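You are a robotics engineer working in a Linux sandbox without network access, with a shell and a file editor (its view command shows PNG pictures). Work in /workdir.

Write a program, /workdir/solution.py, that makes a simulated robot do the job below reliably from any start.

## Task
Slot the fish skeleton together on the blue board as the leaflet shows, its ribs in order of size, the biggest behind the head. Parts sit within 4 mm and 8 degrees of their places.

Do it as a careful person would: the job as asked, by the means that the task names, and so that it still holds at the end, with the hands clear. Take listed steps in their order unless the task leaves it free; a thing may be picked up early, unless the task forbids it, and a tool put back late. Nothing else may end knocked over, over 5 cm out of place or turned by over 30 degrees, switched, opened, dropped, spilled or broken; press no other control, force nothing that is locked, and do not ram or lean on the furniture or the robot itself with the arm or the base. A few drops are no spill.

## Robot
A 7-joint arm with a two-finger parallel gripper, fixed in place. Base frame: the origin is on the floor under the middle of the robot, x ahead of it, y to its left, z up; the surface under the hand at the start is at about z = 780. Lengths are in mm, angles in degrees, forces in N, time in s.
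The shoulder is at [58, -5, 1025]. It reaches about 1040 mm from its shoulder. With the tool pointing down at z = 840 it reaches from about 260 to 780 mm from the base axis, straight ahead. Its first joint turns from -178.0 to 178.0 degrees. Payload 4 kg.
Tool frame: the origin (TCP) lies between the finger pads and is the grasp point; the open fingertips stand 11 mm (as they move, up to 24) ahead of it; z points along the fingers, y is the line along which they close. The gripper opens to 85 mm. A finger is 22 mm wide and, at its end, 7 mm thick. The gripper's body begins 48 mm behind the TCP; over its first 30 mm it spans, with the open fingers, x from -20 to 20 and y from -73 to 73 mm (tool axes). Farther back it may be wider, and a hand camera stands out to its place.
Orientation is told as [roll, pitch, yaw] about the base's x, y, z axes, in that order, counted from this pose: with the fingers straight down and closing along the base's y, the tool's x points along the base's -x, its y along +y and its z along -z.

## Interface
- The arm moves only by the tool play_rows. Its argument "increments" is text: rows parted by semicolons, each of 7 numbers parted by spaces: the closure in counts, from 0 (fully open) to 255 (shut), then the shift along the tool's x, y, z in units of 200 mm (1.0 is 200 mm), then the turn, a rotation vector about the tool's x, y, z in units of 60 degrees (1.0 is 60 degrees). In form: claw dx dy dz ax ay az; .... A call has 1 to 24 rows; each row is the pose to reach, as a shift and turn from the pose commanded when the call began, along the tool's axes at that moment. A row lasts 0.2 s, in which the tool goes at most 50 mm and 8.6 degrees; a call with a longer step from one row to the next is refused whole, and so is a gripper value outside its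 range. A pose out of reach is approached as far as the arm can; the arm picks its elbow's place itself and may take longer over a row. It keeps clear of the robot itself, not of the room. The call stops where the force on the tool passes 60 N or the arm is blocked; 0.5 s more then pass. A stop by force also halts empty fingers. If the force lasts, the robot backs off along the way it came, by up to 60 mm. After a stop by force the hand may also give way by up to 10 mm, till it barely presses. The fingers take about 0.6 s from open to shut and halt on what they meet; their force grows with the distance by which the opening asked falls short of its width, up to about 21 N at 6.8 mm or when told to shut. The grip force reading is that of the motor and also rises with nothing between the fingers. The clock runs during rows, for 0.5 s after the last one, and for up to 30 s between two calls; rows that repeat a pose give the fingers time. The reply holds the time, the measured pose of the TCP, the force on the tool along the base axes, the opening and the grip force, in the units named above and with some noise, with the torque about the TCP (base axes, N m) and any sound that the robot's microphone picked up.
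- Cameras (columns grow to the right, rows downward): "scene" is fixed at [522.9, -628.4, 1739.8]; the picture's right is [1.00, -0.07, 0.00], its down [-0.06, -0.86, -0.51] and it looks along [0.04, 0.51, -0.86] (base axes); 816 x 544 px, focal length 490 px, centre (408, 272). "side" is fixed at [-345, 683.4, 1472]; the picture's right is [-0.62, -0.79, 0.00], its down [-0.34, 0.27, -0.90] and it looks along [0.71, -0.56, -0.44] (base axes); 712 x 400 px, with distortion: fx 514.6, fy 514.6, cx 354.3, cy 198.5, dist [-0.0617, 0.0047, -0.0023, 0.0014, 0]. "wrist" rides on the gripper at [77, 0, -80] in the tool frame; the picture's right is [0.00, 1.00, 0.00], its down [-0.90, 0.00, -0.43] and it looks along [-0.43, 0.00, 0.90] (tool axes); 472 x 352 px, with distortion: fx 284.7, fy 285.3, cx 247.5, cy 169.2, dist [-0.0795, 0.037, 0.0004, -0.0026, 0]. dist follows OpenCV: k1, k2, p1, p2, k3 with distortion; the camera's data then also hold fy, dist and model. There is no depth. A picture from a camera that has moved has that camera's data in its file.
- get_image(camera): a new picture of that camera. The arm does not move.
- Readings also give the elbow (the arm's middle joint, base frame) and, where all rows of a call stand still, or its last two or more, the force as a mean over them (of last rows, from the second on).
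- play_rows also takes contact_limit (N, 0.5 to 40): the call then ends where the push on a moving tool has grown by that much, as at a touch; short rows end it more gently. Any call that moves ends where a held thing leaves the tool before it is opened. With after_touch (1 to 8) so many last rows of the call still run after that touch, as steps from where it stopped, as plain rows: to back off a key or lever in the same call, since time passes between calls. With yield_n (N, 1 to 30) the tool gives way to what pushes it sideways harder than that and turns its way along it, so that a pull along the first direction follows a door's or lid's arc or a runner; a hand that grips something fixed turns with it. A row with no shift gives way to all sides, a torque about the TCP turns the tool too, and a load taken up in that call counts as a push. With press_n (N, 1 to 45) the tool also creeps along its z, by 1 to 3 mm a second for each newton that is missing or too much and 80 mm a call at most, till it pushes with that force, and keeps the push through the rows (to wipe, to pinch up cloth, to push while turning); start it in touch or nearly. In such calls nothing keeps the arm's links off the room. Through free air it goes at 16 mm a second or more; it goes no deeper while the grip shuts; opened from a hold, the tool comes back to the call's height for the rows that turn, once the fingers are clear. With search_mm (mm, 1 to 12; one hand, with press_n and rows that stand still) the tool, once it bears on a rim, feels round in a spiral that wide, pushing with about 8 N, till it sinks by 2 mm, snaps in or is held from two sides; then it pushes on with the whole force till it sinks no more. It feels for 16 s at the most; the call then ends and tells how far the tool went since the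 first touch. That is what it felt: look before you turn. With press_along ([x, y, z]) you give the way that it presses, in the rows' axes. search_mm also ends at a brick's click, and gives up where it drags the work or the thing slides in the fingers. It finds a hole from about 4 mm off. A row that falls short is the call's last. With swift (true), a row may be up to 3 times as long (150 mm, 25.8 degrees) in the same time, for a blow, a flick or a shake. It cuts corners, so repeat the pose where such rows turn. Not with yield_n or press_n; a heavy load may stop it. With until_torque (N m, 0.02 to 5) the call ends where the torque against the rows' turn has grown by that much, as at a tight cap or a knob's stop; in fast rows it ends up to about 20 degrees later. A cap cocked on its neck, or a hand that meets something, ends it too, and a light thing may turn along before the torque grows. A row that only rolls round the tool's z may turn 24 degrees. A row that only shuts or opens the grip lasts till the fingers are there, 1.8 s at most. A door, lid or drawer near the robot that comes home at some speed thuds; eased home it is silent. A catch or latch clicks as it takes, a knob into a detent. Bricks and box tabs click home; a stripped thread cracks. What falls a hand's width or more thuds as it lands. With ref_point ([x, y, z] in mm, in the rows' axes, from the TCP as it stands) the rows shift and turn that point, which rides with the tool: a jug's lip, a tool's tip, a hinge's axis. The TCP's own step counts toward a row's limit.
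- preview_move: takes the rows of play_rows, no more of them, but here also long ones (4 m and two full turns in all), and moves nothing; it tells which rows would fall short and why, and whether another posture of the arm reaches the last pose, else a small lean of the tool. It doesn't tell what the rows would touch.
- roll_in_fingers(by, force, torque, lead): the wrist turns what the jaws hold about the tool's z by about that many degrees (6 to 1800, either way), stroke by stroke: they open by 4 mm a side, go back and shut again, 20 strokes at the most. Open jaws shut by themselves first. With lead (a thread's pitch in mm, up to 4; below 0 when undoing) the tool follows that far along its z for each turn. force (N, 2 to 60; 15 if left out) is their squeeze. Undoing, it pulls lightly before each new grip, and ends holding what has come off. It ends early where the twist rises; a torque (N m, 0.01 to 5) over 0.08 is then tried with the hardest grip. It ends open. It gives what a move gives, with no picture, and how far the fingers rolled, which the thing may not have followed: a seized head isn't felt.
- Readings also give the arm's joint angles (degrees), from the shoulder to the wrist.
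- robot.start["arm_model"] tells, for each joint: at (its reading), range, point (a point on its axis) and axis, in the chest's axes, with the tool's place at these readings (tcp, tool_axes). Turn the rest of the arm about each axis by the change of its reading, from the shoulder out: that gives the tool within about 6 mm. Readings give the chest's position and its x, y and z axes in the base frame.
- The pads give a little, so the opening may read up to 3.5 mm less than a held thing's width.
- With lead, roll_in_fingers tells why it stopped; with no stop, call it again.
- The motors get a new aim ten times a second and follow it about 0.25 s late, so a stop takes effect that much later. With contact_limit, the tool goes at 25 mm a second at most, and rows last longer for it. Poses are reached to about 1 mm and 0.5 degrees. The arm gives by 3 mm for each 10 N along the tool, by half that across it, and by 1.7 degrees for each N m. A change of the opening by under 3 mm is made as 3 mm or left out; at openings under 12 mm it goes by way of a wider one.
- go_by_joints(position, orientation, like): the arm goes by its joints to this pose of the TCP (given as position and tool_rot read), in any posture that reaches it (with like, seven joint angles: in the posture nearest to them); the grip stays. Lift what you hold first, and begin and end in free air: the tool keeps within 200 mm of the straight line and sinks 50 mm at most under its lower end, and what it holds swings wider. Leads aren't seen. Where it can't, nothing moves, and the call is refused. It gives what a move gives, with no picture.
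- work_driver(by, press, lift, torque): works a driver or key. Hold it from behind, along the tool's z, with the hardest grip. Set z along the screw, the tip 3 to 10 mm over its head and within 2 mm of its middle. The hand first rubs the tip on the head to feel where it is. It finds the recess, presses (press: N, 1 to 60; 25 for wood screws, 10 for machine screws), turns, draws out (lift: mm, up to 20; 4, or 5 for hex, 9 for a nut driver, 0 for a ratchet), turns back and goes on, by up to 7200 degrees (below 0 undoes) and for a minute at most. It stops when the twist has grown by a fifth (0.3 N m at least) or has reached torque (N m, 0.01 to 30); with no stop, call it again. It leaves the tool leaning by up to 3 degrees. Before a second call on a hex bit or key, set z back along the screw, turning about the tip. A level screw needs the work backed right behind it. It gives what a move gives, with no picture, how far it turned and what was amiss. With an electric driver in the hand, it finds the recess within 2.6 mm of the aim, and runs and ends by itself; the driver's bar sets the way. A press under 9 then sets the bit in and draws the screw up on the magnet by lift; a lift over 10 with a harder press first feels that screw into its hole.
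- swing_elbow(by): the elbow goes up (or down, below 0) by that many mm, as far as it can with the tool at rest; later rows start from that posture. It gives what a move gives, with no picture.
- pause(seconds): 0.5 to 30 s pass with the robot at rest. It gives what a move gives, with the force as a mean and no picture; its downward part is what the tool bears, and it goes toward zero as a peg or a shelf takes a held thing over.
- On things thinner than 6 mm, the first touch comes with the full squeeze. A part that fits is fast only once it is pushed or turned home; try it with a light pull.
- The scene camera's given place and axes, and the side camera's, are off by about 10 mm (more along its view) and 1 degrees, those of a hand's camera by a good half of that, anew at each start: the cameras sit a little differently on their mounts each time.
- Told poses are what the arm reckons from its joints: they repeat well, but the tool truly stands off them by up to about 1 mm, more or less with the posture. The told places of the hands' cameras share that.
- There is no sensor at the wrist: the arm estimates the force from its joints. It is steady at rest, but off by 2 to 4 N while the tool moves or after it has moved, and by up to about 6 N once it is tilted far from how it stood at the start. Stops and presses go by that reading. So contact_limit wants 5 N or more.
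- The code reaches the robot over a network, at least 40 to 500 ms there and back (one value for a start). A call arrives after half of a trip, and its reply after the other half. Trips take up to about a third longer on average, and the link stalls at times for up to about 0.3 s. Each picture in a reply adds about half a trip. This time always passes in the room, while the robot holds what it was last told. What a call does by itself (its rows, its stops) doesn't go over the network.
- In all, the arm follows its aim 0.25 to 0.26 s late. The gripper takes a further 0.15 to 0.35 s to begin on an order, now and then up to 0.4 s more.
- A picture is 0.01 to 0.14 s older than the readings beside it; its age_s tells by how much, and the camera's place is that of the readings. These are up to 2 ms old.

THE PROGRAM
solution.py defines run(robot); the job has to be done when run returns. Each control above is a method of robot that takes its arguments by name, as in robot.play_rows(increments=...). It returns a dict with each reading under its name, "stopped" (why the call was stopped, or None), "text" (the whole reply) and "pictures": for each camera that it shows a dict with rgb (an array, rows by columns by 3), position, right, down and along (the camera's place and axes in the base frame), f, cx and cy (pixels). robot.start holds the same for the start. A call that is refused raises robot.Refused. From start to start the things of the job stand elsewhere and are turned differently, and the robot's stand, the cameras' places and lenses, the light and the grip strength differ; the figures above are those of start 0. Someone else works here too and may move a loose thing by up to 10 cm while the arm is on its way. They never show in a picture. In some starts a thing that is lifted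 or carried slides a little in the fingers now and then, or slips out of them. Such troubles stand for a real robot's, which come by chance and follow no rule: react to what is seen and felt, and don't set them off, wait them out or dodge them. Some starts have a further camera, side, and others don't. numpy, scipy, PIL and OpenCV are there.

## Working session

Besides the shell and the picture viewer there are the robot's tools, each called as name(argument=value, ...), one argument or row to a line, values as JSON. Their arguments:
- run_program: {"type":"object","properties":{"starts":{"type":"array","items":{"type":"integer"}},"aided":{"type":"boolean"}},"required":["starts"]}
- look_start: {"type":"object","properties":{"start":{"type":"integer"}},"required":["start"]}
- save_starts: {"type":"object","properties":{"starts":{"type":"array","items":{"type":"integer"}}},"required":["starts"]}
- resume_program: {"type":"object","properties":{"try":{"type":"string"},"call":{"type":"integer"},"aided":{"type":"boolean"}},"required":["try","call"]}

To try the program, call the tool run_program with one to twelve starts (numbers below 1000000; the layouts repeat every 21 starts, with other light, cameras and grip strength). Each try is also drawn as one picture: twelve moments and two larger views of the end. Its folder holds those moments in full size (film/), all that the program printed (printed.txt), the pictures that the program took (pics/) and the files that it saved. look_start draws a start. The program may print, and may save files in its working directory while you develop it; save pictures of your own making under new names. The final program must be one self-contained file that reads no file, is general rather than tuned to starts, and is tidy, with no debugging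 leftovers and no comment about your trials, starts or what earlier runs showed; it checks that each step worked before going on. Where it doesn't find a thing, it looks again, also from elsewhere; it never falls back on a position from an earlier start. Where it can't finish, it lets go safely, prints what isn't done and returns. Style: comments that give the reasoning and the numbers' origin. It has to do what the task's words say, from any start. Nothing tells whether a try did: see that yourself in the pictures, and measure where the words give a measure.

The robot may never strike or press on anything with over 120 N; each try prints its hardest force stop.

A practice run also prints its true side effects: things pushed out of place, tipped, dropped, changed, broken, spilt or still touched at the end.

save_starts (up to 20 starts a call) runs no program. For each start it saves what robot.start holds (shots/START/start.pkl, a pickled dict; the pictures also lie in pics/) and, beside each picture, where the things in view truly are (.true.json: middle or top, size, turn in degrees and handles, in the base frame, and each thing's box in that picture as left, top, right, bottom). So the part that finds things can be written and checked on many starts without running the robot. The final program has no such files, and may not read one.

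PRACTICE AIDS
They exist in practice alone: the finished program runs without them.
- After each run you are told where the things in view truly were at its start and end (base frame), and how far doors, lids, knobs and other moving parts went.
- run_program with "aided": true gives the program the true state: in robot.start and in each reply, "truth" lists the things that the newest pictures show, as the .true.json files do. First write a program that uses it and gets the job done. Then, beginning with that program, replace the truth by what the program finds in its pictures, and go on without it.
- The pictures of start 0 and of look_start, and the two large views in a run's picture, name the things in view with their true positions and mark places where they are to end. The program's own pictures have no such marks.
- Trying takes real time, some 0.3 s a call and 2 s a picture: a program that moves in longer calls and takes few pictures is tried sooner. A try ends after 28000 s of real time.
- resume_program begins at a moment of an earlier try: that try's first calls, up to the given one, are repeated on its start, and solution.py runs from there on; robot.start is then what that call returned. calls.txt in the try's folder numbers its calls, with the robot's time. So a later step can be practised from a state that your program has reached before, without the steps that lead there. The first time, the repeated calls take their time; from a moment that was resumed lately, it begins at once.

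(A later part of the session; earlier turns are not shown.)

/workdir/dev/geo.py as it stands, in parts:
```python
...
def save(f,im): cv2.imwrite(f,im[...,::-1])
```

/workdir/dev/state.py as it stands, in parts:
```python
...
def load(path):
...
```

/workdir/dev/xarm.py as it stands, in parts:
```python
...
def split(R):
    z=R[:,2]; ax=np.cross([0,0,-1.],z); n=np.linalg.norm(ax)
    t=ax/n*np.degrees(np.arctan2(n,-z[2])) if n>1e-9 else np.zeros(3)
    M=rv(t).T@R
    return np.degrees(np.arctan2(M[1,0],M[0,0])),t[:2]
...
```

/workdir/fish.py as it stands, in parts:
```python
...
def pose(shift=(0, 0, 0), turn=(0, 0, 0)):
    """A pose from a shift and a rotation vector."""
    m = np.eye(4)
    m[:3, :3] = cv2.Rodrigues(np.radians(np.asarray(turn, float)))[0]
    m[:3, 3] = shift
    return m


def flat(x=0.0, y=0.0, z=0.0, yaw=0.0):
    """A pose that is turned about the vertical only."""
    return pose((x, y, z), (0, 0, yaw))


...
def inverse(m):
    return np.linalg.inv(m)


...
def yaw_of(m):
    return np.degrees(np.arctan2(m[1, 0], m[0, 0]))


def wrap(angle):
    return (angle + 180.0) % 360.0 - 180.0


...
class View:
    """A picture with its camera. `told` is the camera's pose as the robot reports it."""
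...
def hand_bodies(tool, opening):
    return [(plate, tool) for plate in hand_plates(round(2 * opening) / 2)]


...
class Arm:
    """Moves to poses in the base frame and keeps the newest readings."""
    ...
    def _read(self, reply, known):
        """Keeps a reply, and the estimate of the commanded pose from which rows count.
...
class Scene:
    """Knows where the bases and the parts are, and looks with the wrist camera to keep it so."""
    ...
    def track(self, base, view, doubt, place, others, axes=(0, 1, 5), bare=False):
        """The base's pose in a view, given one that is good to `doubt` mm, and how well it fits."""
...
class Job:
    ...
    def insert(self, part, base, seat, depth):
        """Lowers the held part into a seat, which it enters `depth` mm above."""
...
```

run_program(
  starts=[100,101,102,103,104,105,106,107,108,109,110,111],
)

```text
start 100: the program ran to its end; ended at 680 s after 322 calls; force stops 0; side effects: none; picture: runs/024_start100/film.png
truly, at the start (base frame, mm): fish backbone middle [803.0, -141.0, 838.0], turned -105.0 degrees; fish rib middle [617.0, 329.0, 833.0], turned -79.0 degrees; fish rib middle [624.0, 291.0, 855.0], turned -79.0 degrees; fish rib middle [631.0, 254.0, 819.0], turned -79.0 degrees; fish rib middle [638.0, 217.0, 842.0], turned -79.0 degrees; fish rib middle [645.0, 179.0, 828.0], turned -79.0 degrees; forked prop middle [704.0, 313.0, 829.0], turned -79.0 degrees; plywood seaweed middle [719.0, 230.0, 821.0], turned -79.0 degrees; fish rib middle [526.0, -377.0, 846.0], turned -109.0 degrees; fish rib middle [513.0, -413.0, 823.0], turned -109.0 degrees; fish rib middle [501.0, -449.0, 851.0], turned -109.0 degrees; fish rib middle [488.0, -485.0, 837.0], turned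 -109.0 degrees; forked prop middle [599.0, -415.0, 829.0], turned -109.0 degrees; plywood seaweed middle [571.0, -496.0, 821.0], turned -109.0 degrees; blue display board middle [632.0, -100.0, 789.0], turned -90.0 degrees; slotted block middle [537.0, -441.0, 789.0], turned -109.0 degrees
truly, at the end (base frame, mm): fish backbone middle [632.0, -96.0, 879.0], turned -90.0 degrees; fish rib middle [633.0, -129.0, 878.0], turned -90.0 degrees; fish rib middle [632.0, 6.0, 878.0], turned -90.0 degrees; fish rib middle [632.0, -210.0, 878.0], turned -90.0 degrees; fish rib middle [633.0, -75.0, 878.0], turned -90.0 degrees; fish rib middle [633.0, -156.0, 878.0], turned -89.0 degrees; forked prop middle [632.0, 58.0, 829.0], turned -90.0 degrees; plywood seaweed middle [580.0, -175.0, 821.0], turned 90.0 degrees; fish rib middle [633.0, -48.0, 878.0], turned -90.0 degrees; fish rib middle [633.0, -183.0, 878.0], turned -90.0 degrees; fish rib middle [632.0, -21.0, 878.0], turned -90.0 degrees; fish rib middle [632.0, -102.0, 878.0], turned -90.0 degrees; forked prop middle [632.0, -258.0, 829.0], turned -90.0 degrees; plywood seaweed middle [684.0, -25.0, 821.0], turned -90.0 degrees; blue display board middle [632.0, -100.0, 789.0], turned -90.0 degrees; grooved strip middle [804.0, -146.0, 789.0], turned -105.0 degrees
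The skeleton is complete.

start 101: the program ran to its end; ended at 771 s after 336 calls; force stops 0; side effects: none; picture: runs/024_start101/film.png
truly, at the start (base frame, mm): fish backbone middle [749.0, -156.0, 838.0], turned -97.0 degrees; fish rib middle [585.0, 321.0, 833.0], turned -92.0 degrees; fish rib middle [584.0, 283.0, 855.0], turned -92.0 degrees; fish rib middle [583.0, 245.0, 819.0], turned -92.0 degrees; fish rib middle [582.0, 207.0, 842.0], turned -92.0 degrees; fish rib middle [580.0, 169.0, 828.0], turned -92.0 degrees; forked prop middle [666.0, 288.0, 829.0], turned -92.0 degrees; plywood seaweed middle [663.0, 203.0, 821.0], turned -92.0 degrees; fish rib middle [518.0, -408.0, 846.0], turned -71.0 degrees; fish rib middle [530.0, -444.0, 823.0], turned -71.0 degrees; fish rib middle [543.0, -480.0, 851.0], turned -71.0 degrees; fish rib middle [555.0, -516.0, 837.0], turned -71.0 degrees; forked prop middle [599.0, -393.0, 829.0], turned -71.0 degrees; plywood seaweed middle [627.0, -473.0, 821.0], turned -71.0 degrees; slotted block middle [567.0, -452.0, 789.0], turned -71.0 degrees; blue display board middle [582.0, -100.0, 789.0], turned -90.0 degrees
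truly, at the end (base frame, mm): fish backbone middle [582.0, -97.0, 879.0], turned -90.0 degrees; fish rib middle [582.0, -130.0, 878.0], turned -90.0 degrees; fish rib middle [582.0, 5.0, 878.0], turned -90.0 degrees; fish rib middle [582.0, -212.0, 878.0], turned -90.0 degrees; fish rib middle [582.0, -76.0, 878.0], turned -90.0 degrees; fish rib middle [582.0, -158.0, 878.0], turned -90.0 degrees; forked prop middle [582.0, 56.0, 829.0], turned -90.0 degrees; plywood seaweed middle [530.0, -177.0, 821.0], turned 90.0 degrees; fish rib middle [582.0, -50.0, 878.0], turned -90.0 degrees; fish rib middle [582.0, -185.0, 878.0], turned -90.0 degrees; fish rib middle [582.0, -23.0, 878.0], turned -90.0 degrees; fish rib middle [582.0, -103.0, 878.0], turned -90.0 degrees; forked prop middle [582.0, -259.0, 829.0], turned -90.0 degrees; plywood seaweed middle [634.0, -27.0, 821.0], turned -90.0 degrees; blue display board middle [582.0, -101.0, 789.0], turned -90.0 degrees; grooved strip middle [748.0, -160.0, 789.0], turned -97.0 degrees
The skeleton is complete.

start 102: the program ran to its end; ended at 942 s after 410 calls; force stops 0; side effects: none; picture: runs/024_start102/film.png
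truly, at the start (base frame, mm): fish backbone middle [718.0, -167.0, 838.0], turned -94.0 degrees; fish rib middle [566.0, 301.0, 833.0], turned -100.0 degrees; fish rib middle [559.0, 264.0, 855.0], turned -100.0 degrees; fish rib middle [552.0, 226.0, 819.0], turned -100.0 degrees; fish rib middle [546.0, 189.0, 842.0], turned -100.0 degrees; fish rib middle [539.0, 152.0, 828.0], turned -100.0 degrees; forked prop middle [641.0, 256.0, 829.0], turned -100.0 degrees; plywood seaweed middle [626.0, 172.0, 821.0], turned -100.0 degrees; fish rib middle [520.0, -417.0, 846.0], turned -92.0 degrees; fish rib middle [519.0, -455.0, 823.0], turned -92.0 degrees; fish rib middle [518.0, -493.0, 851.0], turned -92.0 degrees; fish rib middle [517.0, -531.0, 837.0], turned -92.0 degrees; forked prop middle [602.0, -431.0, 829.0], turned -92.0 degrees; plywood seaweed middle [599.0, -516.0, 821.0], turned -92.0 degrees; slotted block middle [550.0, -475.0, 789.0], turned -92.0 degrees; blue display board middle [582.0, -100.0, 789.0], turned -90.0 degrees
truly, at the end (base frame, mm): fish backbone middle [581.0, -96.0, 879.0], turned -90.0 degrees; fish rib middle [582.0, -129.0, 878.0], turned -90.0 degrees; fish rib middle [582.0, 6.0, 878.0], turned -90.0 degrees; fish rib middle [581.0, -210.0, 878.0], turned -90.0 degrees; fish rib middle [581.0, -75.0, 878.0], turned -90.0 degrees; fish rib middle [582.0, -156.0, 878.0], turned -90.0 degrees; forked prop middle [581.0, 58.0, 829.0], turned -90.0 degrees; plywood seaweed middle [530.0, -175.0, 821.0], turned 90.0 degrees; fish rib middle [582.0, -48.0, 878.0], turned -90.0 degrees; fish rib middle [581.0, -183.0, 878.0], turned -90.0 degrees; fish rib middle [582.0, -21.0, 878.0], turned -90.0 degrees; fish rib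 middle [582.0, -102.0, 878.0], turned -90.0 degrees; forked prop middle [581.0, -258.0, 829.0], turned -90.0 degrees; plywood seaweed middle [633.0, -26.0, 821.0], turned -90.0 degrees; blue display board middle [582.0, -100.0, 789.0], turned -90.0 degrees; grooved strip middle [717.0, -171.0, 789.0], turned -94.0 degrees
The skeleton is complete.

start 103: the program ran to its end; ended at 677 s after 319 calls; force stops 0; side effects: none; picture: runs/024_start103/film.png
truly, at the start (base frame, mm): fish backbone middle [718.0, 61.0, 838.0], turned -96.0 degrees; fish rib middle [465.0, 431.0, 833.0], turned -79.0 degrees; fish rib middle [472.0, 394.0, 855.0], turned -79.0 degrees; fish rib middle [479.0, 357.0, 819.0], turned -79.0 degrees; fish rib middle [487.0, 319.0, 842.0], turned -79.0 degrees; fish rib middle [494.0, 282.0, 828.0], turned -79.0 degrees; forked prop middle [551.0, 417.0, 829.0], turned -79.0 degrees; plywood seaweed middle [567.0, 333.0, 821.0], turned -79.0 degrees; fish rib middle [673.0, -277.0, 846.0], turned -105.0 degrees; fish rib middle [663.0, -313.0, 823.0], turned -105.0 degrees; fish rib middle [653.0, -350.0, 851.0], turned -105.0 degrees; fish rib middle [643.0, -387.0, 837.0], turned -105.0 degrees; forked prop middle [749.0, -310.0, 829.0], turned -105.0 degrees; plywood seaweed middle [727.0, -392.0, 821.0], turned -105.0 degrees; slotted block middle [511.0, 363.0, 789.0], turned -79.0 degrees; blue display board middle [582.0, 0.0, 789.0], turned -90.0 degrees
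truly, at the end (base frame, mm): fish backbone middle [582.0, 4.0, 879.0], turned -90.0 degrees; fish rib middle [582.0, -29.0, 878.0], turned -90.0 degrees; fish rib middle [582.0, 106.0, 878.0], turned -90.0 degrees; fish rib middle [582.0, -110.0, 878.0], turned -90.0 degrees; fish rib middle [582.0, 25.0, 878.0], turned -90.0 degrees; fish rib middle [582.0, -56.0, 878.0], turned -90.0 degrees; forked prop middle [582.0, 158.0, 829.0], turned -90.0 degrees; plywood seaweed middle [530.0, -76.0, 821.0], turned 90.0 degrees; fish rib middle [582.0, 52.0, 878.0], turned -90.0 degrees; fish rib middle [582.0, -83.0, 878.0], turned -90.0 degrees; fish rib middle [582.0, 79.0, 878.0], turned -90.0 degrees; fish rib middle [582.0, -2.0, 878.0], turned -90.0 degrees; forked prop middle [582.0, -158.0, 829.0], turned -90.0 degrees; plywood seaweed middle [634.0, 75.0, 821.0], turned -90.0 degrees; blue display board middle [582.0, 0.0, 789.0], turned -90.0 degrees; grooved strip middle [717.0, 57.0, 789.0], turned -96.0 degrees
The skeleton is complete.

start 104: the program ran to its end; ended at 621 s after 321 calls; force stops 0; side effects: none; picture: runs/024_start104/film.png
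truly, at the start (base frame, mm): fish backbone middle [748.0, -191.0, 838.0], turned -93.0 degrees; fish rib middle [490.0, 244.0, 833.0], turned -77.0 degrees; fish rib middle [499.0, 207.0, 855.0], turned -77.0 degrees; fish rib middle [507.0, 170.0, 819.0], turned -77.0 degrees; fish rib middle [516.0, 133.0, 842.0], turned -77.0 degrees; fish rib middle [525.0, 96.0, 828.0], turned -77.0 degrees; forked prop middle [577.0, 233.0, 829.0], turned -77.0 degrees; plywood seaweed middle [596.0, 150.0, 821.0], turned -77.0 degrees; fish rib middle [490.0, -452.0, 846.0], turned -69.0 degrees; fish rib middle [504.0, -487.0, 823.0], turned -69.0 degrees; fish rib middle [518.0, -523.0, 851.0], turned -69.0 degrees; fish rib middle [532.0, -558.0, 837.0], turned -69.0 degrees; forked prop middle [571.0, -433.0, 829.0], turned -69.0 degrees; plywood seaweed middle [602.0, -512.0, 821.0], turned -69.0 degrees; blue display board middle [582.0, -150.0, 789.0], turned -90.0 degrees; grooved strip middle [748.0, -196.0, 789.0], turned -93.0 degrees
truly, at the end (base frame, mm): fish backbone middle [583.0, -146.0, 879.0], turned -90.0 degrees; fish rib middle [583.0, -180.0, 878.0], turned -90.0 degrees; fish rib middle [583.0, -44.0, 878.0], turned -90.0 degrees; fish rib middle [583.0, -260.0, 878.0], turned -90.0 degrees; fish rib middle [583.0, -125.0, 878.0], turned -90.0 degrees; fish rib middle [583.0, -207.0, 878.0], turned -90.0 degrees; forked prop middle [583.0, 8.0, 829.0], turned -90.0 degrees; plywood seaweed middle [530.0, -225.0, 821.0], turned 90.0 degrees; fish rib middle [583.0, -98.0, 878.0], turned -90.0 degrees; fish rib middle [583.0, -233.0, 878.0], turned -90.0 degrees; fish rib middle [583.0, -72.0, 878.0], turned -90.0 degrees; fish rib middle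 [583.0, -152.0, 878.0], turned -90.0 degrees; forked prop middle [582.0, -308.0, 829.0], turned -90.0 degrees; plywood seaweed middle [634.0, -76.0, 821.0], turned -90.0 degrees; blue display board middle [582.0, -150.0, 789.0], turned -90.0 degrees; grooved strip middle [748.0, -196.0, 789.0], turned -93.0 degrees
The skeleton is complete.

start 105: the program ran to its end; ended at 750 s after 327 calls; force stops 0; side effects: none; picture: runs/024_start105/film.png
truly, at the start (base frame, mm): fish backbone middle [733.0, -2.0, 838.0], turned -101.0 degrees; fish rib middle [535.0, 352.0, 833.0], turned -123.0 degrees; fish rib middle [514.0, 320.0, 855.0], turned -123.0 degrees; fish rib middle [493.0, 288.0, 819.0], turned -123.0 degrees; fish rib middle [472.0, 257.0, 842.0], turned -123.0 degrees; fish rib middle [451.0, 225.0, 828.0], turned -123.0 degrees; forked prop middle [586.0, 281.0, 829.0], turned -123.0 degrees; plywood seaweed middle [539.0, 210.0, 821.0], turned -123.0 degrees; fish rib middle [516.0, -410.0, 846.0], turned -72.0 degrees; fish rib middle [527.0, -446.0, 823.0], turned -72.0 degrees; fish rib middle [538.0, -482.0, 851.0], turned -72.0 degrees; fish rib middle [550.0, -519.0, 837.0], turned -72.0 degrees; forked prop middle [597.0, -397.0, 829.0], turned -72.0 degrees; plywood seaweed middle [623.0, -478.0, 821.0], turned -72.0 degrees; slotted block middle [519.0, 271.0, 789.0], turned -123.0 degrees
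truly, at the end (base frame, mm): fish backbone middle [583.0, -95.0, 879.0], turned -90.0 degrees; fish rib middle [583.0, -129.0, 878.0], turned -90.0 degrees; fish rib middle [583.0, 6.0, 878.0], turned -90.0 degrees; fish rib middle [582.0, -210.0, 878.0], turned -90.0 degrees; fish rib middle [583.0, -75.0, 878.0], turned -90.0 degrees; fish rib middle [583.0, -156.0, 878.0], turned -90.0 degrees; forked prop middle [582.0, 58.0, 829.0], turned -90.0 degrees; plywood seaweed middle [530.0, -175.0, 821.0], turned 90.0 degrees; fish rib middle [583.0, -48.0, 878.0], turned -90.0 degrees; fish rib middle [583.0, -183.0, 878.0], turned -90.0 degrees; fish rib middle [583.0, -21.0, 878.0], turned -90.0 degrees; fish rib middle [583.0, -102.0, 878.0], turned -90.0 degrees; forked prop middle [582.0, -258.0, 829.0], turned -90.0 degrees; plywood seaweed middle [634.0, -25.0, 821.0], turned -90.0 degrees; blue display board middle [582.0, -100.0, 789.0], turned -90.0 degrees; grooved strip middle [732.0, -6.0, 789.0], turned -101.0 degrees
The skeleton is complete.

start 106: the program ran to its end; ended at 719 s after 342 calls; force stops 0; side effects: none; picture: runs/024_start106/film.png
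truly, at the start (base frame, mm): fish backbone middle [772.0, -115.0, 838.0], turned -86.0 degrees; fish rib middle [474.0, 337.0, 833.0], turned -86.0 degrees; fish rib middle [477.0, 299.0, 855.0], turned -86.0 degrees; fish rib middle [480.0, 261.0, 819.0], turned -86.0 degrees; fish rib middle [483.0, 223.0, 842.0], turned -86.0 degrees; fish rib middle [486.0, 185.0, 828.0], turned -86.0 degrees; forked prop middle [559.0, 312.0, 829.0], turned -86.0 degrees; plywood seaweed middle [565.0, 227.0, 821.0], turned -86.0 degrees; fish rib middle [474.0, -432.0, 846.0], turned -65.0 degrees; fish rib middle [490.0, -466.0, 823.0], turned -65.0 degrees; fish rib middle [506.0, -500.0, 851.0], turned -65.0 degrees; fish rib middle [522.0, -535.0, 837.0], turned -65.0 degrees; forked prop middle [553.0, -408.0, 829.0], turned -65.0 degrees; plywood seaweed middle [589.0, -485.0, 821.0], turned -65.0 degrees; blue display board middle [582.0, -100.0, 789.0], turned -90.0 degrees; slotted block middle [512.0, 263.0, 789.0], turned -86.0 degrees
truly, at the end (base frame, mm): fish backbone middle [582.0, -97.0, 879.0], turned -90.0 degrees; fish rib middle [582.0, -130.0, 878.0], turned -90.0 degrees; fish rib middle [582.0, 5.0, 878.0], turned -90.0 degrees; fish rib middle [582.0, -212.0, 878.0], turned -90.0 degrees; fish rib middle [582.0, -76.0, 878.0], turned -90.0 degrees; fish rib middle [582.0, -157.0, 878.0], turned -90.0 degrees; forked prop middle [582.0, 57.0, 829.0], turned -90.0 degrees; plywood seaweed middle [529.0, -176.0, 821.0], turned 90.0 degrees; fish rib middle [582.0, -49.0, 878.0], turned -90.0 degrees; fish rib middle [582.0, -184.0, 878.0], turned -90.0 degrees; fish rib middle [582.0, -22.0, 878.0], turned -90.0 degrees; fish rib middle [582.0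, -103.0, 878.0], turned -90.0 degrees; forked prop middle [581.0, -259.0, 829.0], turned -90.0 degrees; plywood seaweed middle [633.0, -27.0, 821.0], turned -90.0 degrees; blue display board middle [581.0, -101.0, 789.0], turned -90.0 degrees; grooved strip middle [773.0, -119.0, 789.0], turned -86.0 degrees
The skeleton is complete.

start 107: the program ran to its end; ended at 1109 s after 455 calls; force stops 0; side effects: none; picture: runs/024_start107/film.png
truly, at the start (base frame, mm): fish backbone middle [843.0, 16.0, 838.0], turned -86.0 degrees; fish rib middle [561.0, 394.0, 833.0], turned -64.0 degrees; fish rib middle [577.0, 360.0, 855.0], turned -64.0 degrees; fish rib middle [594.0, 326.0, 819.0], turned -64.0 degrees; fish rib middle [611.0, 292.0, 842.0], turned -64.0 degrees; fish rib middle [628.0, 258.0, 828.0], turned -64.0 degrees; forked prop middle [648.0, 403.0, 829.0], turned -64.0 degrees; plywood seaweed middle [685.0, 326.0, 821.0], turned -64.0 degrees; fish rib middle [513.0, -337.0, 846.0], turned -54.0 degrees; fish rib middle [535.0, -368.0, 823.0], turned -54.0 degrees; fish rib middle [557.0, -399.0, 851.0], turned -54.0 degrees; fish rib middle [579.0, -429.0, 837.0], turned -54.0 degrees; forked prop middle [586.0, -299.0, 829.0], turned -54.0 degrees; plywood seaweed middle [636.0, -368.0, 821.0], turned -54.0 degrees; slotted block middle [572.0, -364.0, 789.0], turned -54.0 degrees; blue display board middle [682.0, 0.0, 789.0], turned -90.0 degrees
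truly, at the end (base frame, mm): fish backbone middle [682.0, 5.0, 879.0], turned -90.0 degrees; fish rib middle [683.0, -29.0, 878.0], turned -90.0 degrees; fish rib middle [683.0, 106.0, 878.0], turned -90.0 degrees; fish rib middle [682.0, -110.0, 878.0], turned 90.0 degrees; fish rib middle [683.0, 25.0, 878.0], turned -90.0 degrees; fish rib middle [682.0, -56.0, 878.0], turned -90.0 degrees; forked prop middle [682.0, -158.0, 829.0], turned -90.0 degrees; plywood seaweed middle [630.0, -75.0, 821.0], turned -90.0 degrees; fish rib middle [683.0, 52.0, 878.0], turned -90.0 degrees; fish rib middle [682.0, -83.0, 878.0], turned -90.0 degrees; fish rib middle [683.0, 79.0, 878.0], turned -90.0 degrees; fish rib middle [683.0, -2.0, 878.0], turned -90.0 degrees; forked prop middle [682.0, 158.0, 829.0], turned -90.0 degrees; plywood seaweed middle [734.0, 75.0, 821.0], turned 90.0 degrees; blue display board middle [682.0, 0.0, 789.0], turned -90.0 degrees; grooved strip middle [847.0, 13.0, 789.0], turned -85.0 degrees
The skeleton is complete.

start 108: the program ran to its end; ended at 877 s after 394 calls; force stops 0; side effects: none; picture: runs/024_start108/film.png
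truly, at the start (base frame, mm): fish backbone middle [811.0, 29.0, 838.0], turned -96.0 degrees; fish rib middle [602.0, 350.0, 833.0], turned -103.0 degrees; fish rib middle [593.0, 313.0, 855.0], turned -103.0 degrees; fish rib middle [584.0, 276.0, 819.0], turned -103.0 degrees; fish rib middle [575.0, 239.0, 842.0], turned -103.0 degrees; fish rib middle [567.0, 202.0, 828.0], turned -103.0 degrees; forked prop middle [675.0, 301.0, 829.0], turned -103.0 degrees; plywood seaweed middle [655.0, 218.0, 821.0], turned -103.0 degrees; fish rib middle [599.0, -324.0, 846.0], turned -106.0 degrees; fish rib middle [589.0, -360.0, 823.0], turned -106.0 degrees; fish rib middle [578.0, -397.0, 851.0], turned -106.0 degrees; fish rib middle [568.0, -433.0, 837.0], turned -106.0 degrees; forked prop middle [675.0, -357.0, 829.0], turned -106.0 degrees; plywood seaweed middle [652.0, -439.0, 821.0], turned -106.0 degrees; blue display board middle [632.0, -50.0, 789.0], turned -90.0 degrees; slotted block middle [615.0, 269.0, 789.0], turned -103.0 degrees
truly, at the end (base frame, mm): fish backbone middle [631.0, -44.0, 879.0], turned -89.0 degrees; fish rib middle [632.0, -78.0, 878.0], turned -89.0 degrees; fish rib middle [630.0, 57.0, 878.0], turned -89.0 degrees; fish rib middle [632.0, -159.0, 878.0], turned -89.0 degrees; fish rib middle [631.0, -24.0, 878.0], turned -89.0 degrees; fish rib middle [632.0, -105.0, 878.0], turned -89.0 degrees; forked prop middle [629.0, 109.0, 829.0], turned -89.0 degrees; plywood seaweed middle [581.0, -125.0, 821.0], turned 91.0 degrees; fish rib middle [631.0, 3.0, 878.0], turned -89.0 degrees; fish rib middle [632.0, -132.0, 878.0], turned -89.0 degrees; fish rib middle [630.0, 30.0, 878.0], turned -89.0 degrees; fish rib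 middle [631.0, -51.0, 878.0], turned -89.0 degrees; forked prop middle [633.0, -207.0, 829.0], turned 91.0 degrees; plywood seaweed middle [682.0, 27.0, 821.0], turned 91.0 degrees; blue display board middle [632.0, -49.0, 789.0], turned -89.0 degrees; grooved strip middle [812.0, 25.0, 789.0], turned -96.0 degrees
The skeleton is complete.

start 109: the program ran to its end; ended at 665 s after 324 calls; force stops 0; side effects: none; picture: runs/024_start109/film.png
truly, at the start (base frame, mm): fish backbone middle [756.0, -36.0, 838.0], turned -86.0 degrees; fish rib middle [584.0, 422.0, 833.0], turned -101.0 degrees; fish rib middle [577.0, 384.0, 855.0], turned -101.0 degrees; fish rib middle [569.0, 347.0, 819.0], turned -101.0 degrees; fish rib middle [562.0, 310.0, 842.0], turned -101.0 degrees; fish rib middle [554.0, 273.0, 828.0], turned -101.0 degrees; forked prop middle [659.0, 375.0, 829.0], turned -101.0 degrees; plywood seaweed middle [642.0, 292.0, 821.0], turned -101.0 degrees; fish rib middle [596.0, -314.0, 846.0], turned -87.0 degrees; fish rib middle [598.0, -352.0, 823.0], turned -87.0 degrees; fish rib middle [600.0, -390.0, 851.0], turned -87.0 degrees; fish rib middle [602.0, -428.0, 837.0], turned -87.0 degrees; forked prop middle [679.0, -322.0, 829.0], turned -87.0 degrees; plywood seaweed middle [683.0, -407.0, 821.0], turned -87.0 degrees; blue display board middle [582.0, 0.0, 789.0], turned -90.0 degrees; slotted block middle [631.0, -369.0, 789.0], turned -87.0 degrees
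truly, at the end (base frame, mm): fish backbone middle [582.0, 4.0, 879.0], turned -90.0 degrees; fish rib middle [583.0, -29.0, 878.0], turned -90.0 degrees; fish rib middle [582.0, 106.0, 878.0], turned -90.0 degrees; fish rib middle [582.0, -110.0, 878.0], turned -90.0 degrees; fish rib middle [582.0, 25.0, 878.0], turned -90.0 degrees; fish rib middle [583.0, -56.0, 878.0], turned -90.0 degrees; forked prop middle [582.0, -158.0, 829.0], turned -90.0 degrees; plywood seaweed middle [530.0, -76.0, 821.0], turned 90.0 degrees; fish rib middle [583.0, 52.0, 878.0], turned -90.0 degrees; fish rib middle [583.0, -83.0, 878.0], turned -90.0 degrees; fish rib middle [583.0, 79.0, 878.0], turned -90.0 degrees; fish rib middle [583.0, -2.0, 878.0], turned -90.0 degrees; forked prop middle [582.0, 158.0, 829.0], turned -90.0 degrees; plywood seaweed middle [634.0, 74.0, 821.0], turned 90.0 degrees; blue display board middle [582.0, 0.0, 789.0], turned -90.0 degrees; grooved strip middle [756.0, -40.0, 789.0], turned -86.0 degrees
The skeleton is complete.

start 110: the program ran to its end; ended at 745 s after 331 calls; force stops 0; side effects: none; picture: runs/024_start110/film.png
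truly, at the start (base frame, mm): fish backbone middle [715.0, -262.0, 838.0], turned -83.0 degrees; fish rib middle [580.0, 254.0, 833.0], turned -63.0 degrees; fish rib middle [597.0, 220.0, 855.0], turned -63.0 degrees; fish rib middle [615.0, 187.0, 819.0], turned -63.0 degrees; fish rib middle [632.0, 153.0, 842.0], turned -63.0 degrees; fish rib middle [649.0, 119.0, 828.0], turned -63.0 degrees; forked prop middle [667.0, 264.0, 829.0], turned -63.0 degrees; plywood seaweed middle [706.0, 189.0, 821.0], turned -63.0 degrees; fish rib middle [473.0, -450.0, 846.0], turned -93.0 degrees; fish rib middle [471.0, -488.0, 823.0], turned -93.0 degrees; fish rib middle [469.0, -526.0, 851.0], turned -93.0 degrees; fish rib middle [468.0, -564.0, 837.0], turned -93.0 degrees; forked prop middle [554.0, -466.0, 829.0], turned -93.0 degrees; plywood seaweed middle [550.0, -551.0, 821.0], turned -93.0 degrees; blue display board middle [582.0, -150.0, 789.0], turned -90.0 degrees; slotted block middle [643.0, 201.0, 789.0], turned -63.0 degrees
truly, at the end (base frame, mm): fish backbone middle [582.0, -144.0, 879.0], turned -89.0 degrees; fish rib middle [583.0, -178.0, 878.0], turned -89.0 degrees; fish rib middle [580.0, -43.0, 878.0], turned -89.0 degrees; fish rib middle [584.0, -258.0, 878.0], turned -89.0 degrees; fish rib middle [582.0, -124.0, 878.0], turned -89.0 degrees; fish rib middle [583.0, -205.0, 878.0], turned -89.0 degrees; forked prop middle [579.0, 9.0, 829.0], turned -89.0 degrees; plywood seaweed middle [531.0, -225.0, 821.0], turned -89.0 degrees; fish rib middle [581.0, -97.0, 878.0], turned -89.0 degrees; fish rib middle [584.0, -232.0, 878.0], turned -89.0 degrees; fish rib middle [581.0, -70.0, 878.0], turned -89.0 degrees; fish rib middle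 [582.0, -151.0, 878.0], turned -89.0 degrees; forked prop middle [585.0, -307.0, 829.0], turned -89.0 degrees; plywood seaweed middle [633.0, -73.0, 821.0], turned -89.0 degrees; blue display board middle [582.0, -149.0, 789.0], turned -89.0 degrees; grooved strip middle [715.0, -267.0, 789.0], turned -83.0 degrees
The skeleton is complete.

start 111: the program ran to its end; ended at 646 s after 319 calls; force stops 0; side effects: none; picture: runs/024_start111/film.png
truly, at the start (base frame, mm): fish backbone middle [764.0, -70.0, 838.0], turned -79.0 degrees; fish rib middle [504.0, 288.0, 833.0], turned -70.0 degrees; fish rib middle [518.0, 252.0, 855.0], turned -70.0 degrees; fish rib middle [531.0, 216.0, 819.0], turned -70.0 degrees; fish rib middle [544.0, 181.0, 842.0], turned -70.0 degrees; fish rib middle [557.0, 145.0, 828.0], turned -70.0 degrees; forked prop middle [592.0, 287.0, 829.0], turned -70.0 degrees; plywood seaweed middle [621.0, 207.0, 821.0], turned -70.0 degrees; fish rib middle [471.0, -410.0, 846.0], turned -62.0 degrees; fish rib middle [489.0, -444.0, 823.0], turned -62.0 degrees; fish rib middle [507.0, -477.0, 851.0], turned -62.0 degrees; fish rib middle [525.0, -510.0, 837.0], turned -62.0 degrees; forked prop middle [549.0, -382.0, 829.0], turned -62.0 degrees; plywood seaweed middle [589.0, -456.0, 821.0], turned -62.0 degrees; slotted block middle [526.0, -445.0, 789.0], turned -62.0 degrees; blue display board middle [582.0, -100.0, 789.0], turned -90.0 degrees
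truly, at the end (base frame, mm): fish backbone middle [583.0, -96.0, 879.0], turned -90.0 degrees; fish rib middle [583.0, -129.0, 878.0], turned -90.0 degrees; fish rib middle [583.0, 6.0, 878.0], turned -90.0 degrees; fish rib middle [583.0, -210.0, 878.0], turned -90.0 degrees; fish rib middle [583.0, -75.0, 878.0], turned -89.0 degrees; fish rib middle [583.0, -156.0, 878.0], turned -90.0 degrees; forked prop middle [582.0, 58.0, 829.0], turned -90.0 degrees; plywood seaweed middle [530.0, -175.0, 821.0], turned -90.0 degrees; fish rib middle [583.0, -48.0, 878.0], turned -90.0 degrees; fish rib middle [583.0, -183.0, 878.0], turned -90.0 degrees; fish rib middle [583.0, -21.0, 878.0], turned -90.0 degrees; fish rib middle [583.0, -102.0, 878.0], turned -90.0 degrees; forked prop middle [582.0, -258.0, 829.0], turned -90.0 degrees; plywood seaweed middle [634.0, -25.0, 821.0], turned -90.0 degrees; blue display board middle [582.0, -100.0, 789.0], turned -90.0 degrees; grooved strip middle [765.0, -74.0, 789.0], turned -79.0 degrees
The skeleton is complete.
```

```bash
cd /workdir && ls runs/024_start107 && head -3 runs/024_start107/calls.txt | cut -c1-250 && for s in 100 101 102 103 104 105 106 107 108 109 110 111; do echo "== $s: $(grep -ciE 'left the tool|thud' runs/024_start$s/calls.txt)"; grep -iE 'left the tool|thud' runs/024_start$s/calls.txt | cut -c1-200; done
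```

```text
calls.txt
film
film.png
pics
printed.txt
solution.py
1 1.3 s play_rows
2 10.1 s go_by_joints
3 12.8 s play_rows
== 100: 0
== 101: 0
== 102: 0
== 103: 0
== 104: 0
== 105: 0
== 106: 0
== 107: 0
== 108: 0
== 109: 0
== 110: 0
== 111: 0
```

View /workdir/runs/024_start107/film.png

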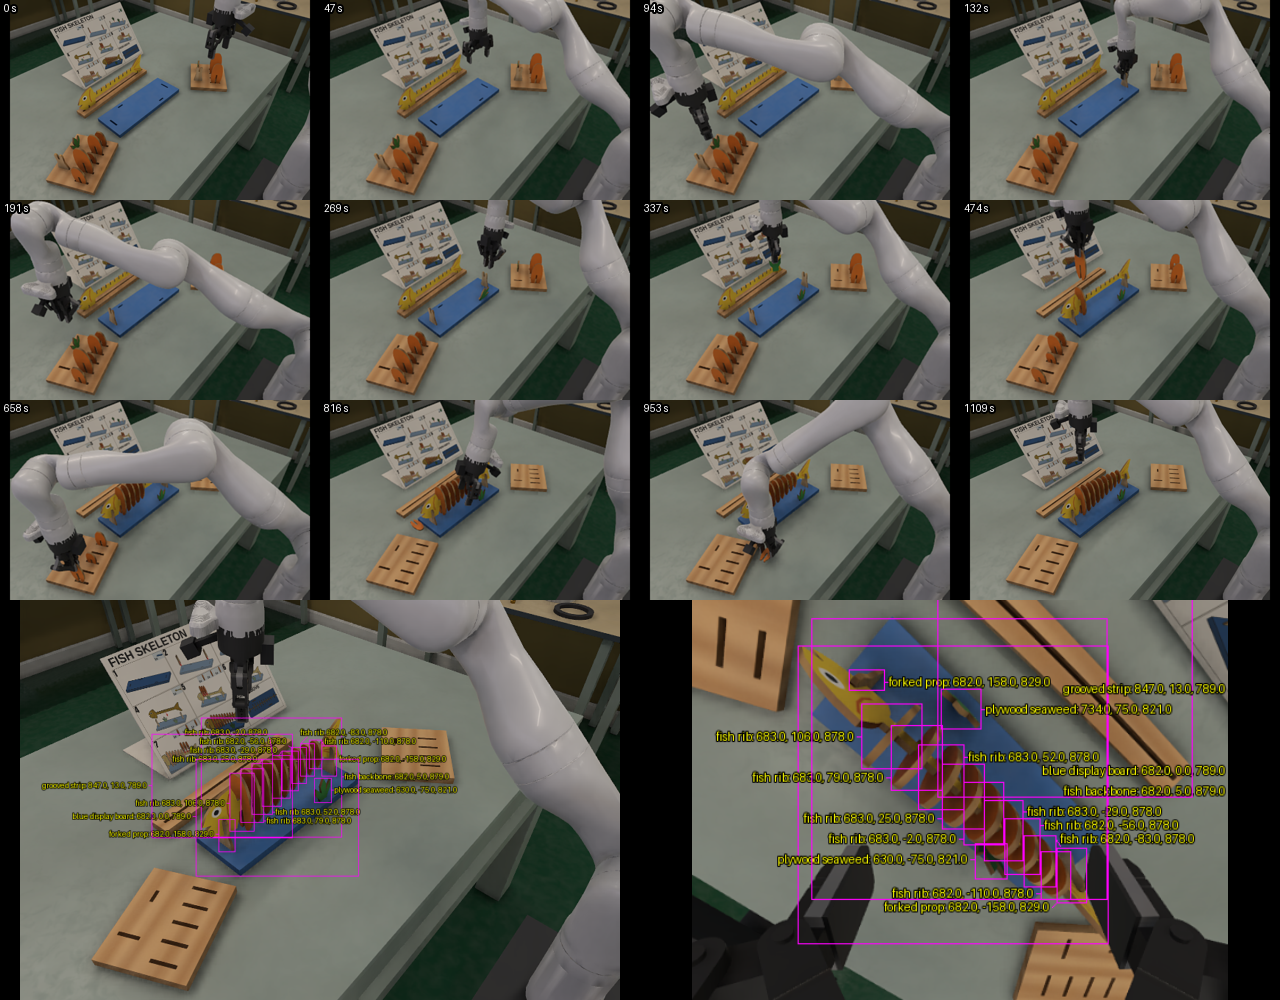

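```bash
cd /workdir && python3 - <<'EOF'
from PIL import Image
ims=[Image.open('runs/024_start%d/film.png'%s).crop((0,0,1280,600)) for s in (102,108)]
o=Image.new('RGB',(1280,1200))
for i,m in enumerate(ims): o.paste(m,(0,600*i))
o.save('/tmp/two.png')
EOF
ls runs/024_start102/pics | wc -l; ls runs/024_start102/pics | head -5
```

```text
204
000_scene.json
000_scene.png
000_side.json
000_side.png
000_wrist.json
```

View /tmp/two.png

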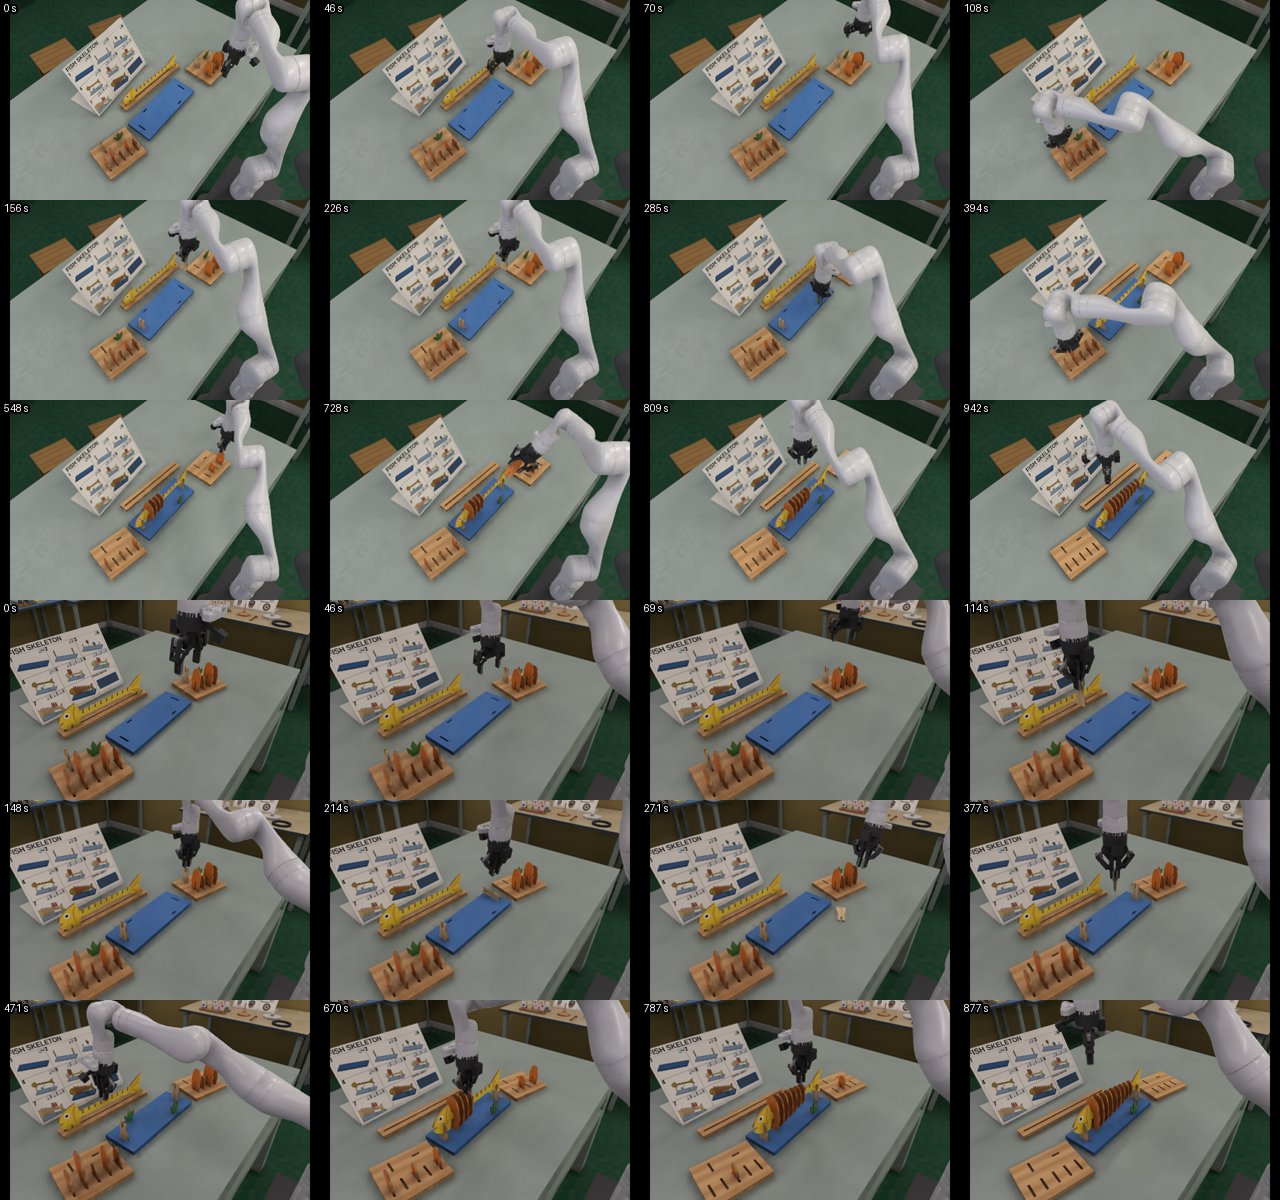

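View /workdir/start0/pics/000_scene.png

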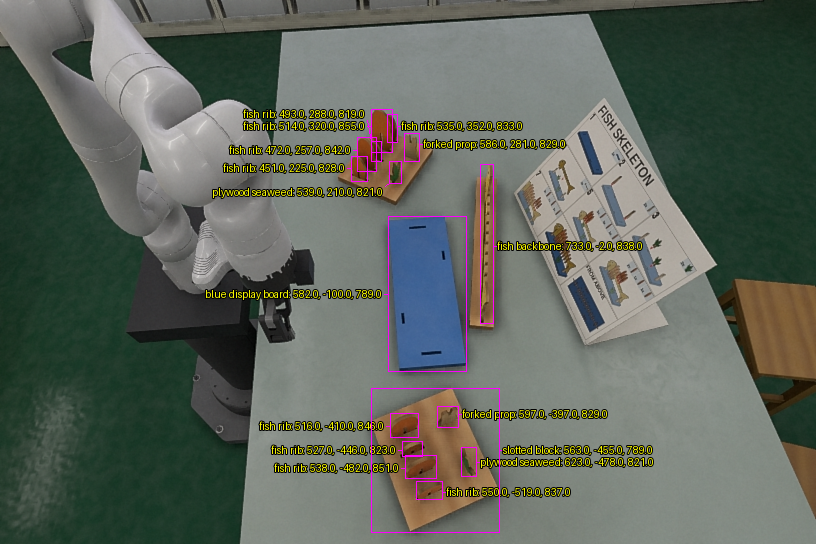

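```bash
cd /workdir && for d in runs/019_* runs/02[013]_*; do [ -f $d/notes.txt ] && echo "$(basename $d) $(grep -E 'calibrated' $d/notes.txt | awk '{printf "cal %s ",$NF}') | $(grep -E 'identify' $d/notes.txt | python3 -c "
import sys,re
for l in sys.stdin:
    q=sorted(map(float,re.findall(r', ([01]\.\d+)\)',l)),reverse=True); print('%.2f/%.2f'%(q[0],q[1]),end=' ')") | $(grep 'block again' $d/notes.txt | awk '{printf "%s ",$NF}') | $(grep -A1 'rib margins' $d/notes.txt | python3 -c "
import sys,re
t=sys.stdin.read(); print([min(map(float,m.split())) for m in re.findall(r'margins \[([^\]]*)\]',t)])")"; done; grep -E "identify|TRUTH slotted|MOVED" runs/023_start66/notes.txt | head -12 | cut -c1-200
```

```text
019_start0 cal 1.00  | 0.97/0.59 0.78/0.54 0.70/0.50  | 0.78 0.69  | [14.0]
019_start2 cal 1.00  | 0.96/0.50 0.72/0.42 0.69/0.31  | 0.73 0.73  | [61.0]
019_start33 cal 0.99  | 0.99/0.28 0.81/0.54 0.71/0.39  | 0.76 0.69  | [11.0]
019_start9 cal 0.99  | 0.99/0.43 0.77/0.49 0.72/0.41  | 0.79 0.70  | [41.0]
020_start43 cal 0.99  | 0.99/0.53 0.78/0.48 0.73/0.39  | 0.75 0.77  | [66.0]
020_start46 cal 0.98  | 0.96/0.48 0.76/0.44 0.69/0.37  | 0.73 0.68  | [31.0]
020_start50 cal 1.00  | 0.99/0.50 0.66/0.45 0.75/0.43  | 0.75 0.76  | [71.0]
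020_start54 cal 0.99  | 0.98/0.45 0.81/0.53 0.70/0.37  | 0.75 0.66  | [38.0]
021_start43 cal 1.00  | 0.99/0.50 0.78/0.49 0.71/0.41  | 0.72 0.74  | [59.0]
021_start47 cal 0.99  | 0.97/0.48 0.65/0.47 0.72/0.42  | 0.72 0.73  | [43.0]
021_start50 cal 1.00  | 0.99/0.52 0.69/0.46 0.75/0.43  | 0.73 0.76  | [60.0]
021_start55 cal 0.98  | 0.99/0.57 0.76/0.51 0.75/0.42  | 0.76 0.72  | [48.0]
021_start57 cal 0.99  | 0.98/0.55 0.74/0.44 0.74/0.40  | 0.79 0.74  | [59.0]
021_start59 cal 1.00  | 0.98/0.36 0.72/0.46 0.71/0.40  | 0.76 0.67  | [56.0]
023_start55 cal 0.99  | 0.99/0.51 0.75/0.50 0.74/0.41  | 0.75 0.70  | [52.0]
023_start63 cal 1.00  | 0.98/0.55 0.76/0.50 0.71/0.44  | 0.73 0.70  | [39.0]
023_start64 cal 0.99  | 0.99/0.24 0.78/0.46 0.72/0.36  | 0.74 0.70  | [72.0]
023_start65 cal 1.00  | 0.98/0.23 0.68/0.43 0.64/0.32  | 0.71 0.66  | [67.0]
023_start66 cal 1.00 cal 1.00  | 1.00/0.35 0.52/0.36 0.99/0.50 0.81/0.53 0.77/0.40  | 0.79 0.73  | [37.0]
023_start67 cal 0.99  | 0.99/0.48 0.73/0.43 0.71/0.41  | 0.76 0.68  | [43.0]
   TRUTH slotted block [615. 269. 789.] -103.0
   TRUTH slotted block [ 614. -387.  789.] -106.0
[27 60s] identify ((strip, 0.35), (strip, 1.00))
[29 64s] identify ((block of 5 ribs, 0.22), (block of 5 ribs, 0.29), (block of 4 ribs, 0.36), (block of 4 ribs, 0.52))
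[54 116s] identify ((strip, 0.50), (strip, 0.99))
[56 119s] identify ((block of 5 ribs, 0.46), (block of 5 ribs, 0.53), (block of 4 ribs, 0.53), (block of 4 ribs, 0.81))
[62 132s] identify ((block of 5 ribs, 0.40), (block of 5 ribs, 0.77))
   [161] TRUTH MOVED fish backbone [811.  29. 838.] -96.0 -> [810.  29. 839.] -96.0 tilt 6
   [161] TRUTH MOVED grooved strip [810.  24. 789.] -96.0 -> [814.  24. 790.] -96.0 tilt 2
   [162] TRUTH MOVED grooved strip [814.  24. 790.] -96.0 -> [812.  24. 789.] -96.0 tilt 0
   [205] TRUTH MOVED fish rib 131 [558. -49. 809.] -129.0 -> [556. -53. 799.] 0 tilt 103
   [303] TRUTH MOVED fish rib 113 [399. 241. 809.] -60.0 -> [410. 211. 783.] -144.0 tilt 90
```

```bash
cd /workdir && ls shots 2>/dev/null | tr '\n' ' '; echo; ls dev; df -h /workdir | tail -1; cat > dev/t5.py <<'EOF'
import sys,pickle,re; sys.path.insert(0,'/workdir')
import fish; from fish import *
np.set_printoptions(precision=2,suppress=True,linewidth=200)
log=pickle.load(open('runs/023_start66/log.pkl','rb'))
notes=open('runs/023_start66/notes.txt').read()
print([l for l in notes.split('\n') if 'calibrated' in l])
pics=[(n,o['pictures']['wrist']) for n,k,kw,o in log if k=='get_image']
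print([n for n,_ in pics[:30]])
from PIL import Image
a=dict(pics)
Image.fromarray(np.hstack([a[29]['rgb'],a[56]['rgb']])).save('/tmp/p.png')
for n in (29,56): print(a[n]['position'],a[n]['along'],a[n].get('age_s'))
EOF
python3 dev/t5.py
```

```text
0 1 10 11 12 13 14 15 16 17 18 19 2 20 21 22 23 3 31 4 42 43 5 52 6 7 8 9 
__pycache__
board_truth.py
c1.py
cal0.py
cal3.pkl
ed.py
edges.py
geo.py
h1.py
h2.py
h3.py
h4.py
h5.py
held.pkl
inject.json
joints.py
loader.py
low.py
m1.py
m2.py
m3.py
m4.py
m5.py
mkinj.py
ov.py
ov2.py
plan_all.py
r1.py
r2.py
reach.py
rec.sh
release.py
replay.py
solution_dev.py
state.py
sum.sh
t1.py
t2.py
t3.py
t4.py
tint.py
tints.py
trace.py
truth.py
tw.py
wrap.py
xarm.py
/dev/vda        252G  6.5G   75G   8% /
['[24 52s] calibrated [ 5.73 -0.5  -3.51] [ 0.04  0.59 -0.34] [632.67 -50.04 797.98] 89.99 1.00', '[51 108s] calibrated [ 5.76 -0.58 -3.35] [ 0.02  0.57 -0.3 ] [632.7  -49.91 797.93] 89.93 1.00']
[4, 6, 9, 12, 14, 16, 18, 20, 22, 24, 27, 29, 33, 35, 37, 39, 41, 43, 45, 47, 49, 51, 54, 56, 58, 60, 62, 64, 66, 68]
[ 678.8 -414.2 1119.1] [-0.19  0.13 -0.97] 0.11
[ 678.4 -413.9 1117.8] [-0.19  0.13 -0.97] 0.122
```

View /tmp/p.png

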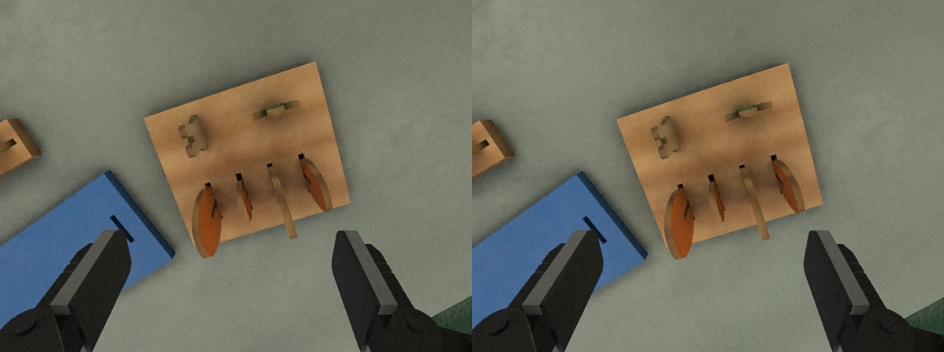

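```bash
cd /workdir && cat > dev/t5.py <<'EOF'
import sys,pickle,re,types; sys.path.insert(0,'/workdir')
import fish; from fish import *
np.set_printoptions(precision=2,suppress=True,linewidth=200)
log=pickle.load(open('runs/023_start66/log.pkl','rb'))
pics={n:o for n,k,kw,o in log if k=='get_image'}
robot=types.SimpleNamespace(start=log[0][3])
arm=Arm(robot); sc=Scene(robot,arm); sc.mount=pose((5.73,-0.5,-3.51),(0.04,0.59,-0.34))
rng=np.random.default_rng(0)
true=flat(614,-387,798,-106)
for n in (29,56):
    arm._read(pics[n],False)
    v=View(pics[n]['pictures']['wrist'],sc.mount); v.hand=hand_bodies(arm.tool,85)[:4]
    for k in range(10):
        d=rng.normal(size=3)*[5,5,2.5]*(k>0)
        p,q=sc.track(sc.blocks[1],v,22,true@flat(d[0],d[1],0,d[2]),[])
        p2,q2=sc.track(sc.blocks[1],v,3,p,[])
        print(n,d,'->',(inverse(true)@p)[:2,3],'%.2f'%wrap(yaw_of(p)+106),'q %.2f'%q,'again %.2f'%q2)
EOF
python3 dev/t5.py
```

```text
Traceback (most recent call last):
  File "/workdir/dev/t5.py", line 11, in <module>
    arm._read(pics[n],False)
    ~~~~~~~~~^^^^^^^^^^^^^^^
  File "/workdir/fish.py", line 549, in _read
    self.reply, self.width = reply, reply["width"]
                                    ~~~~~^^^^^^^^^
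KeyError: 'width'
```

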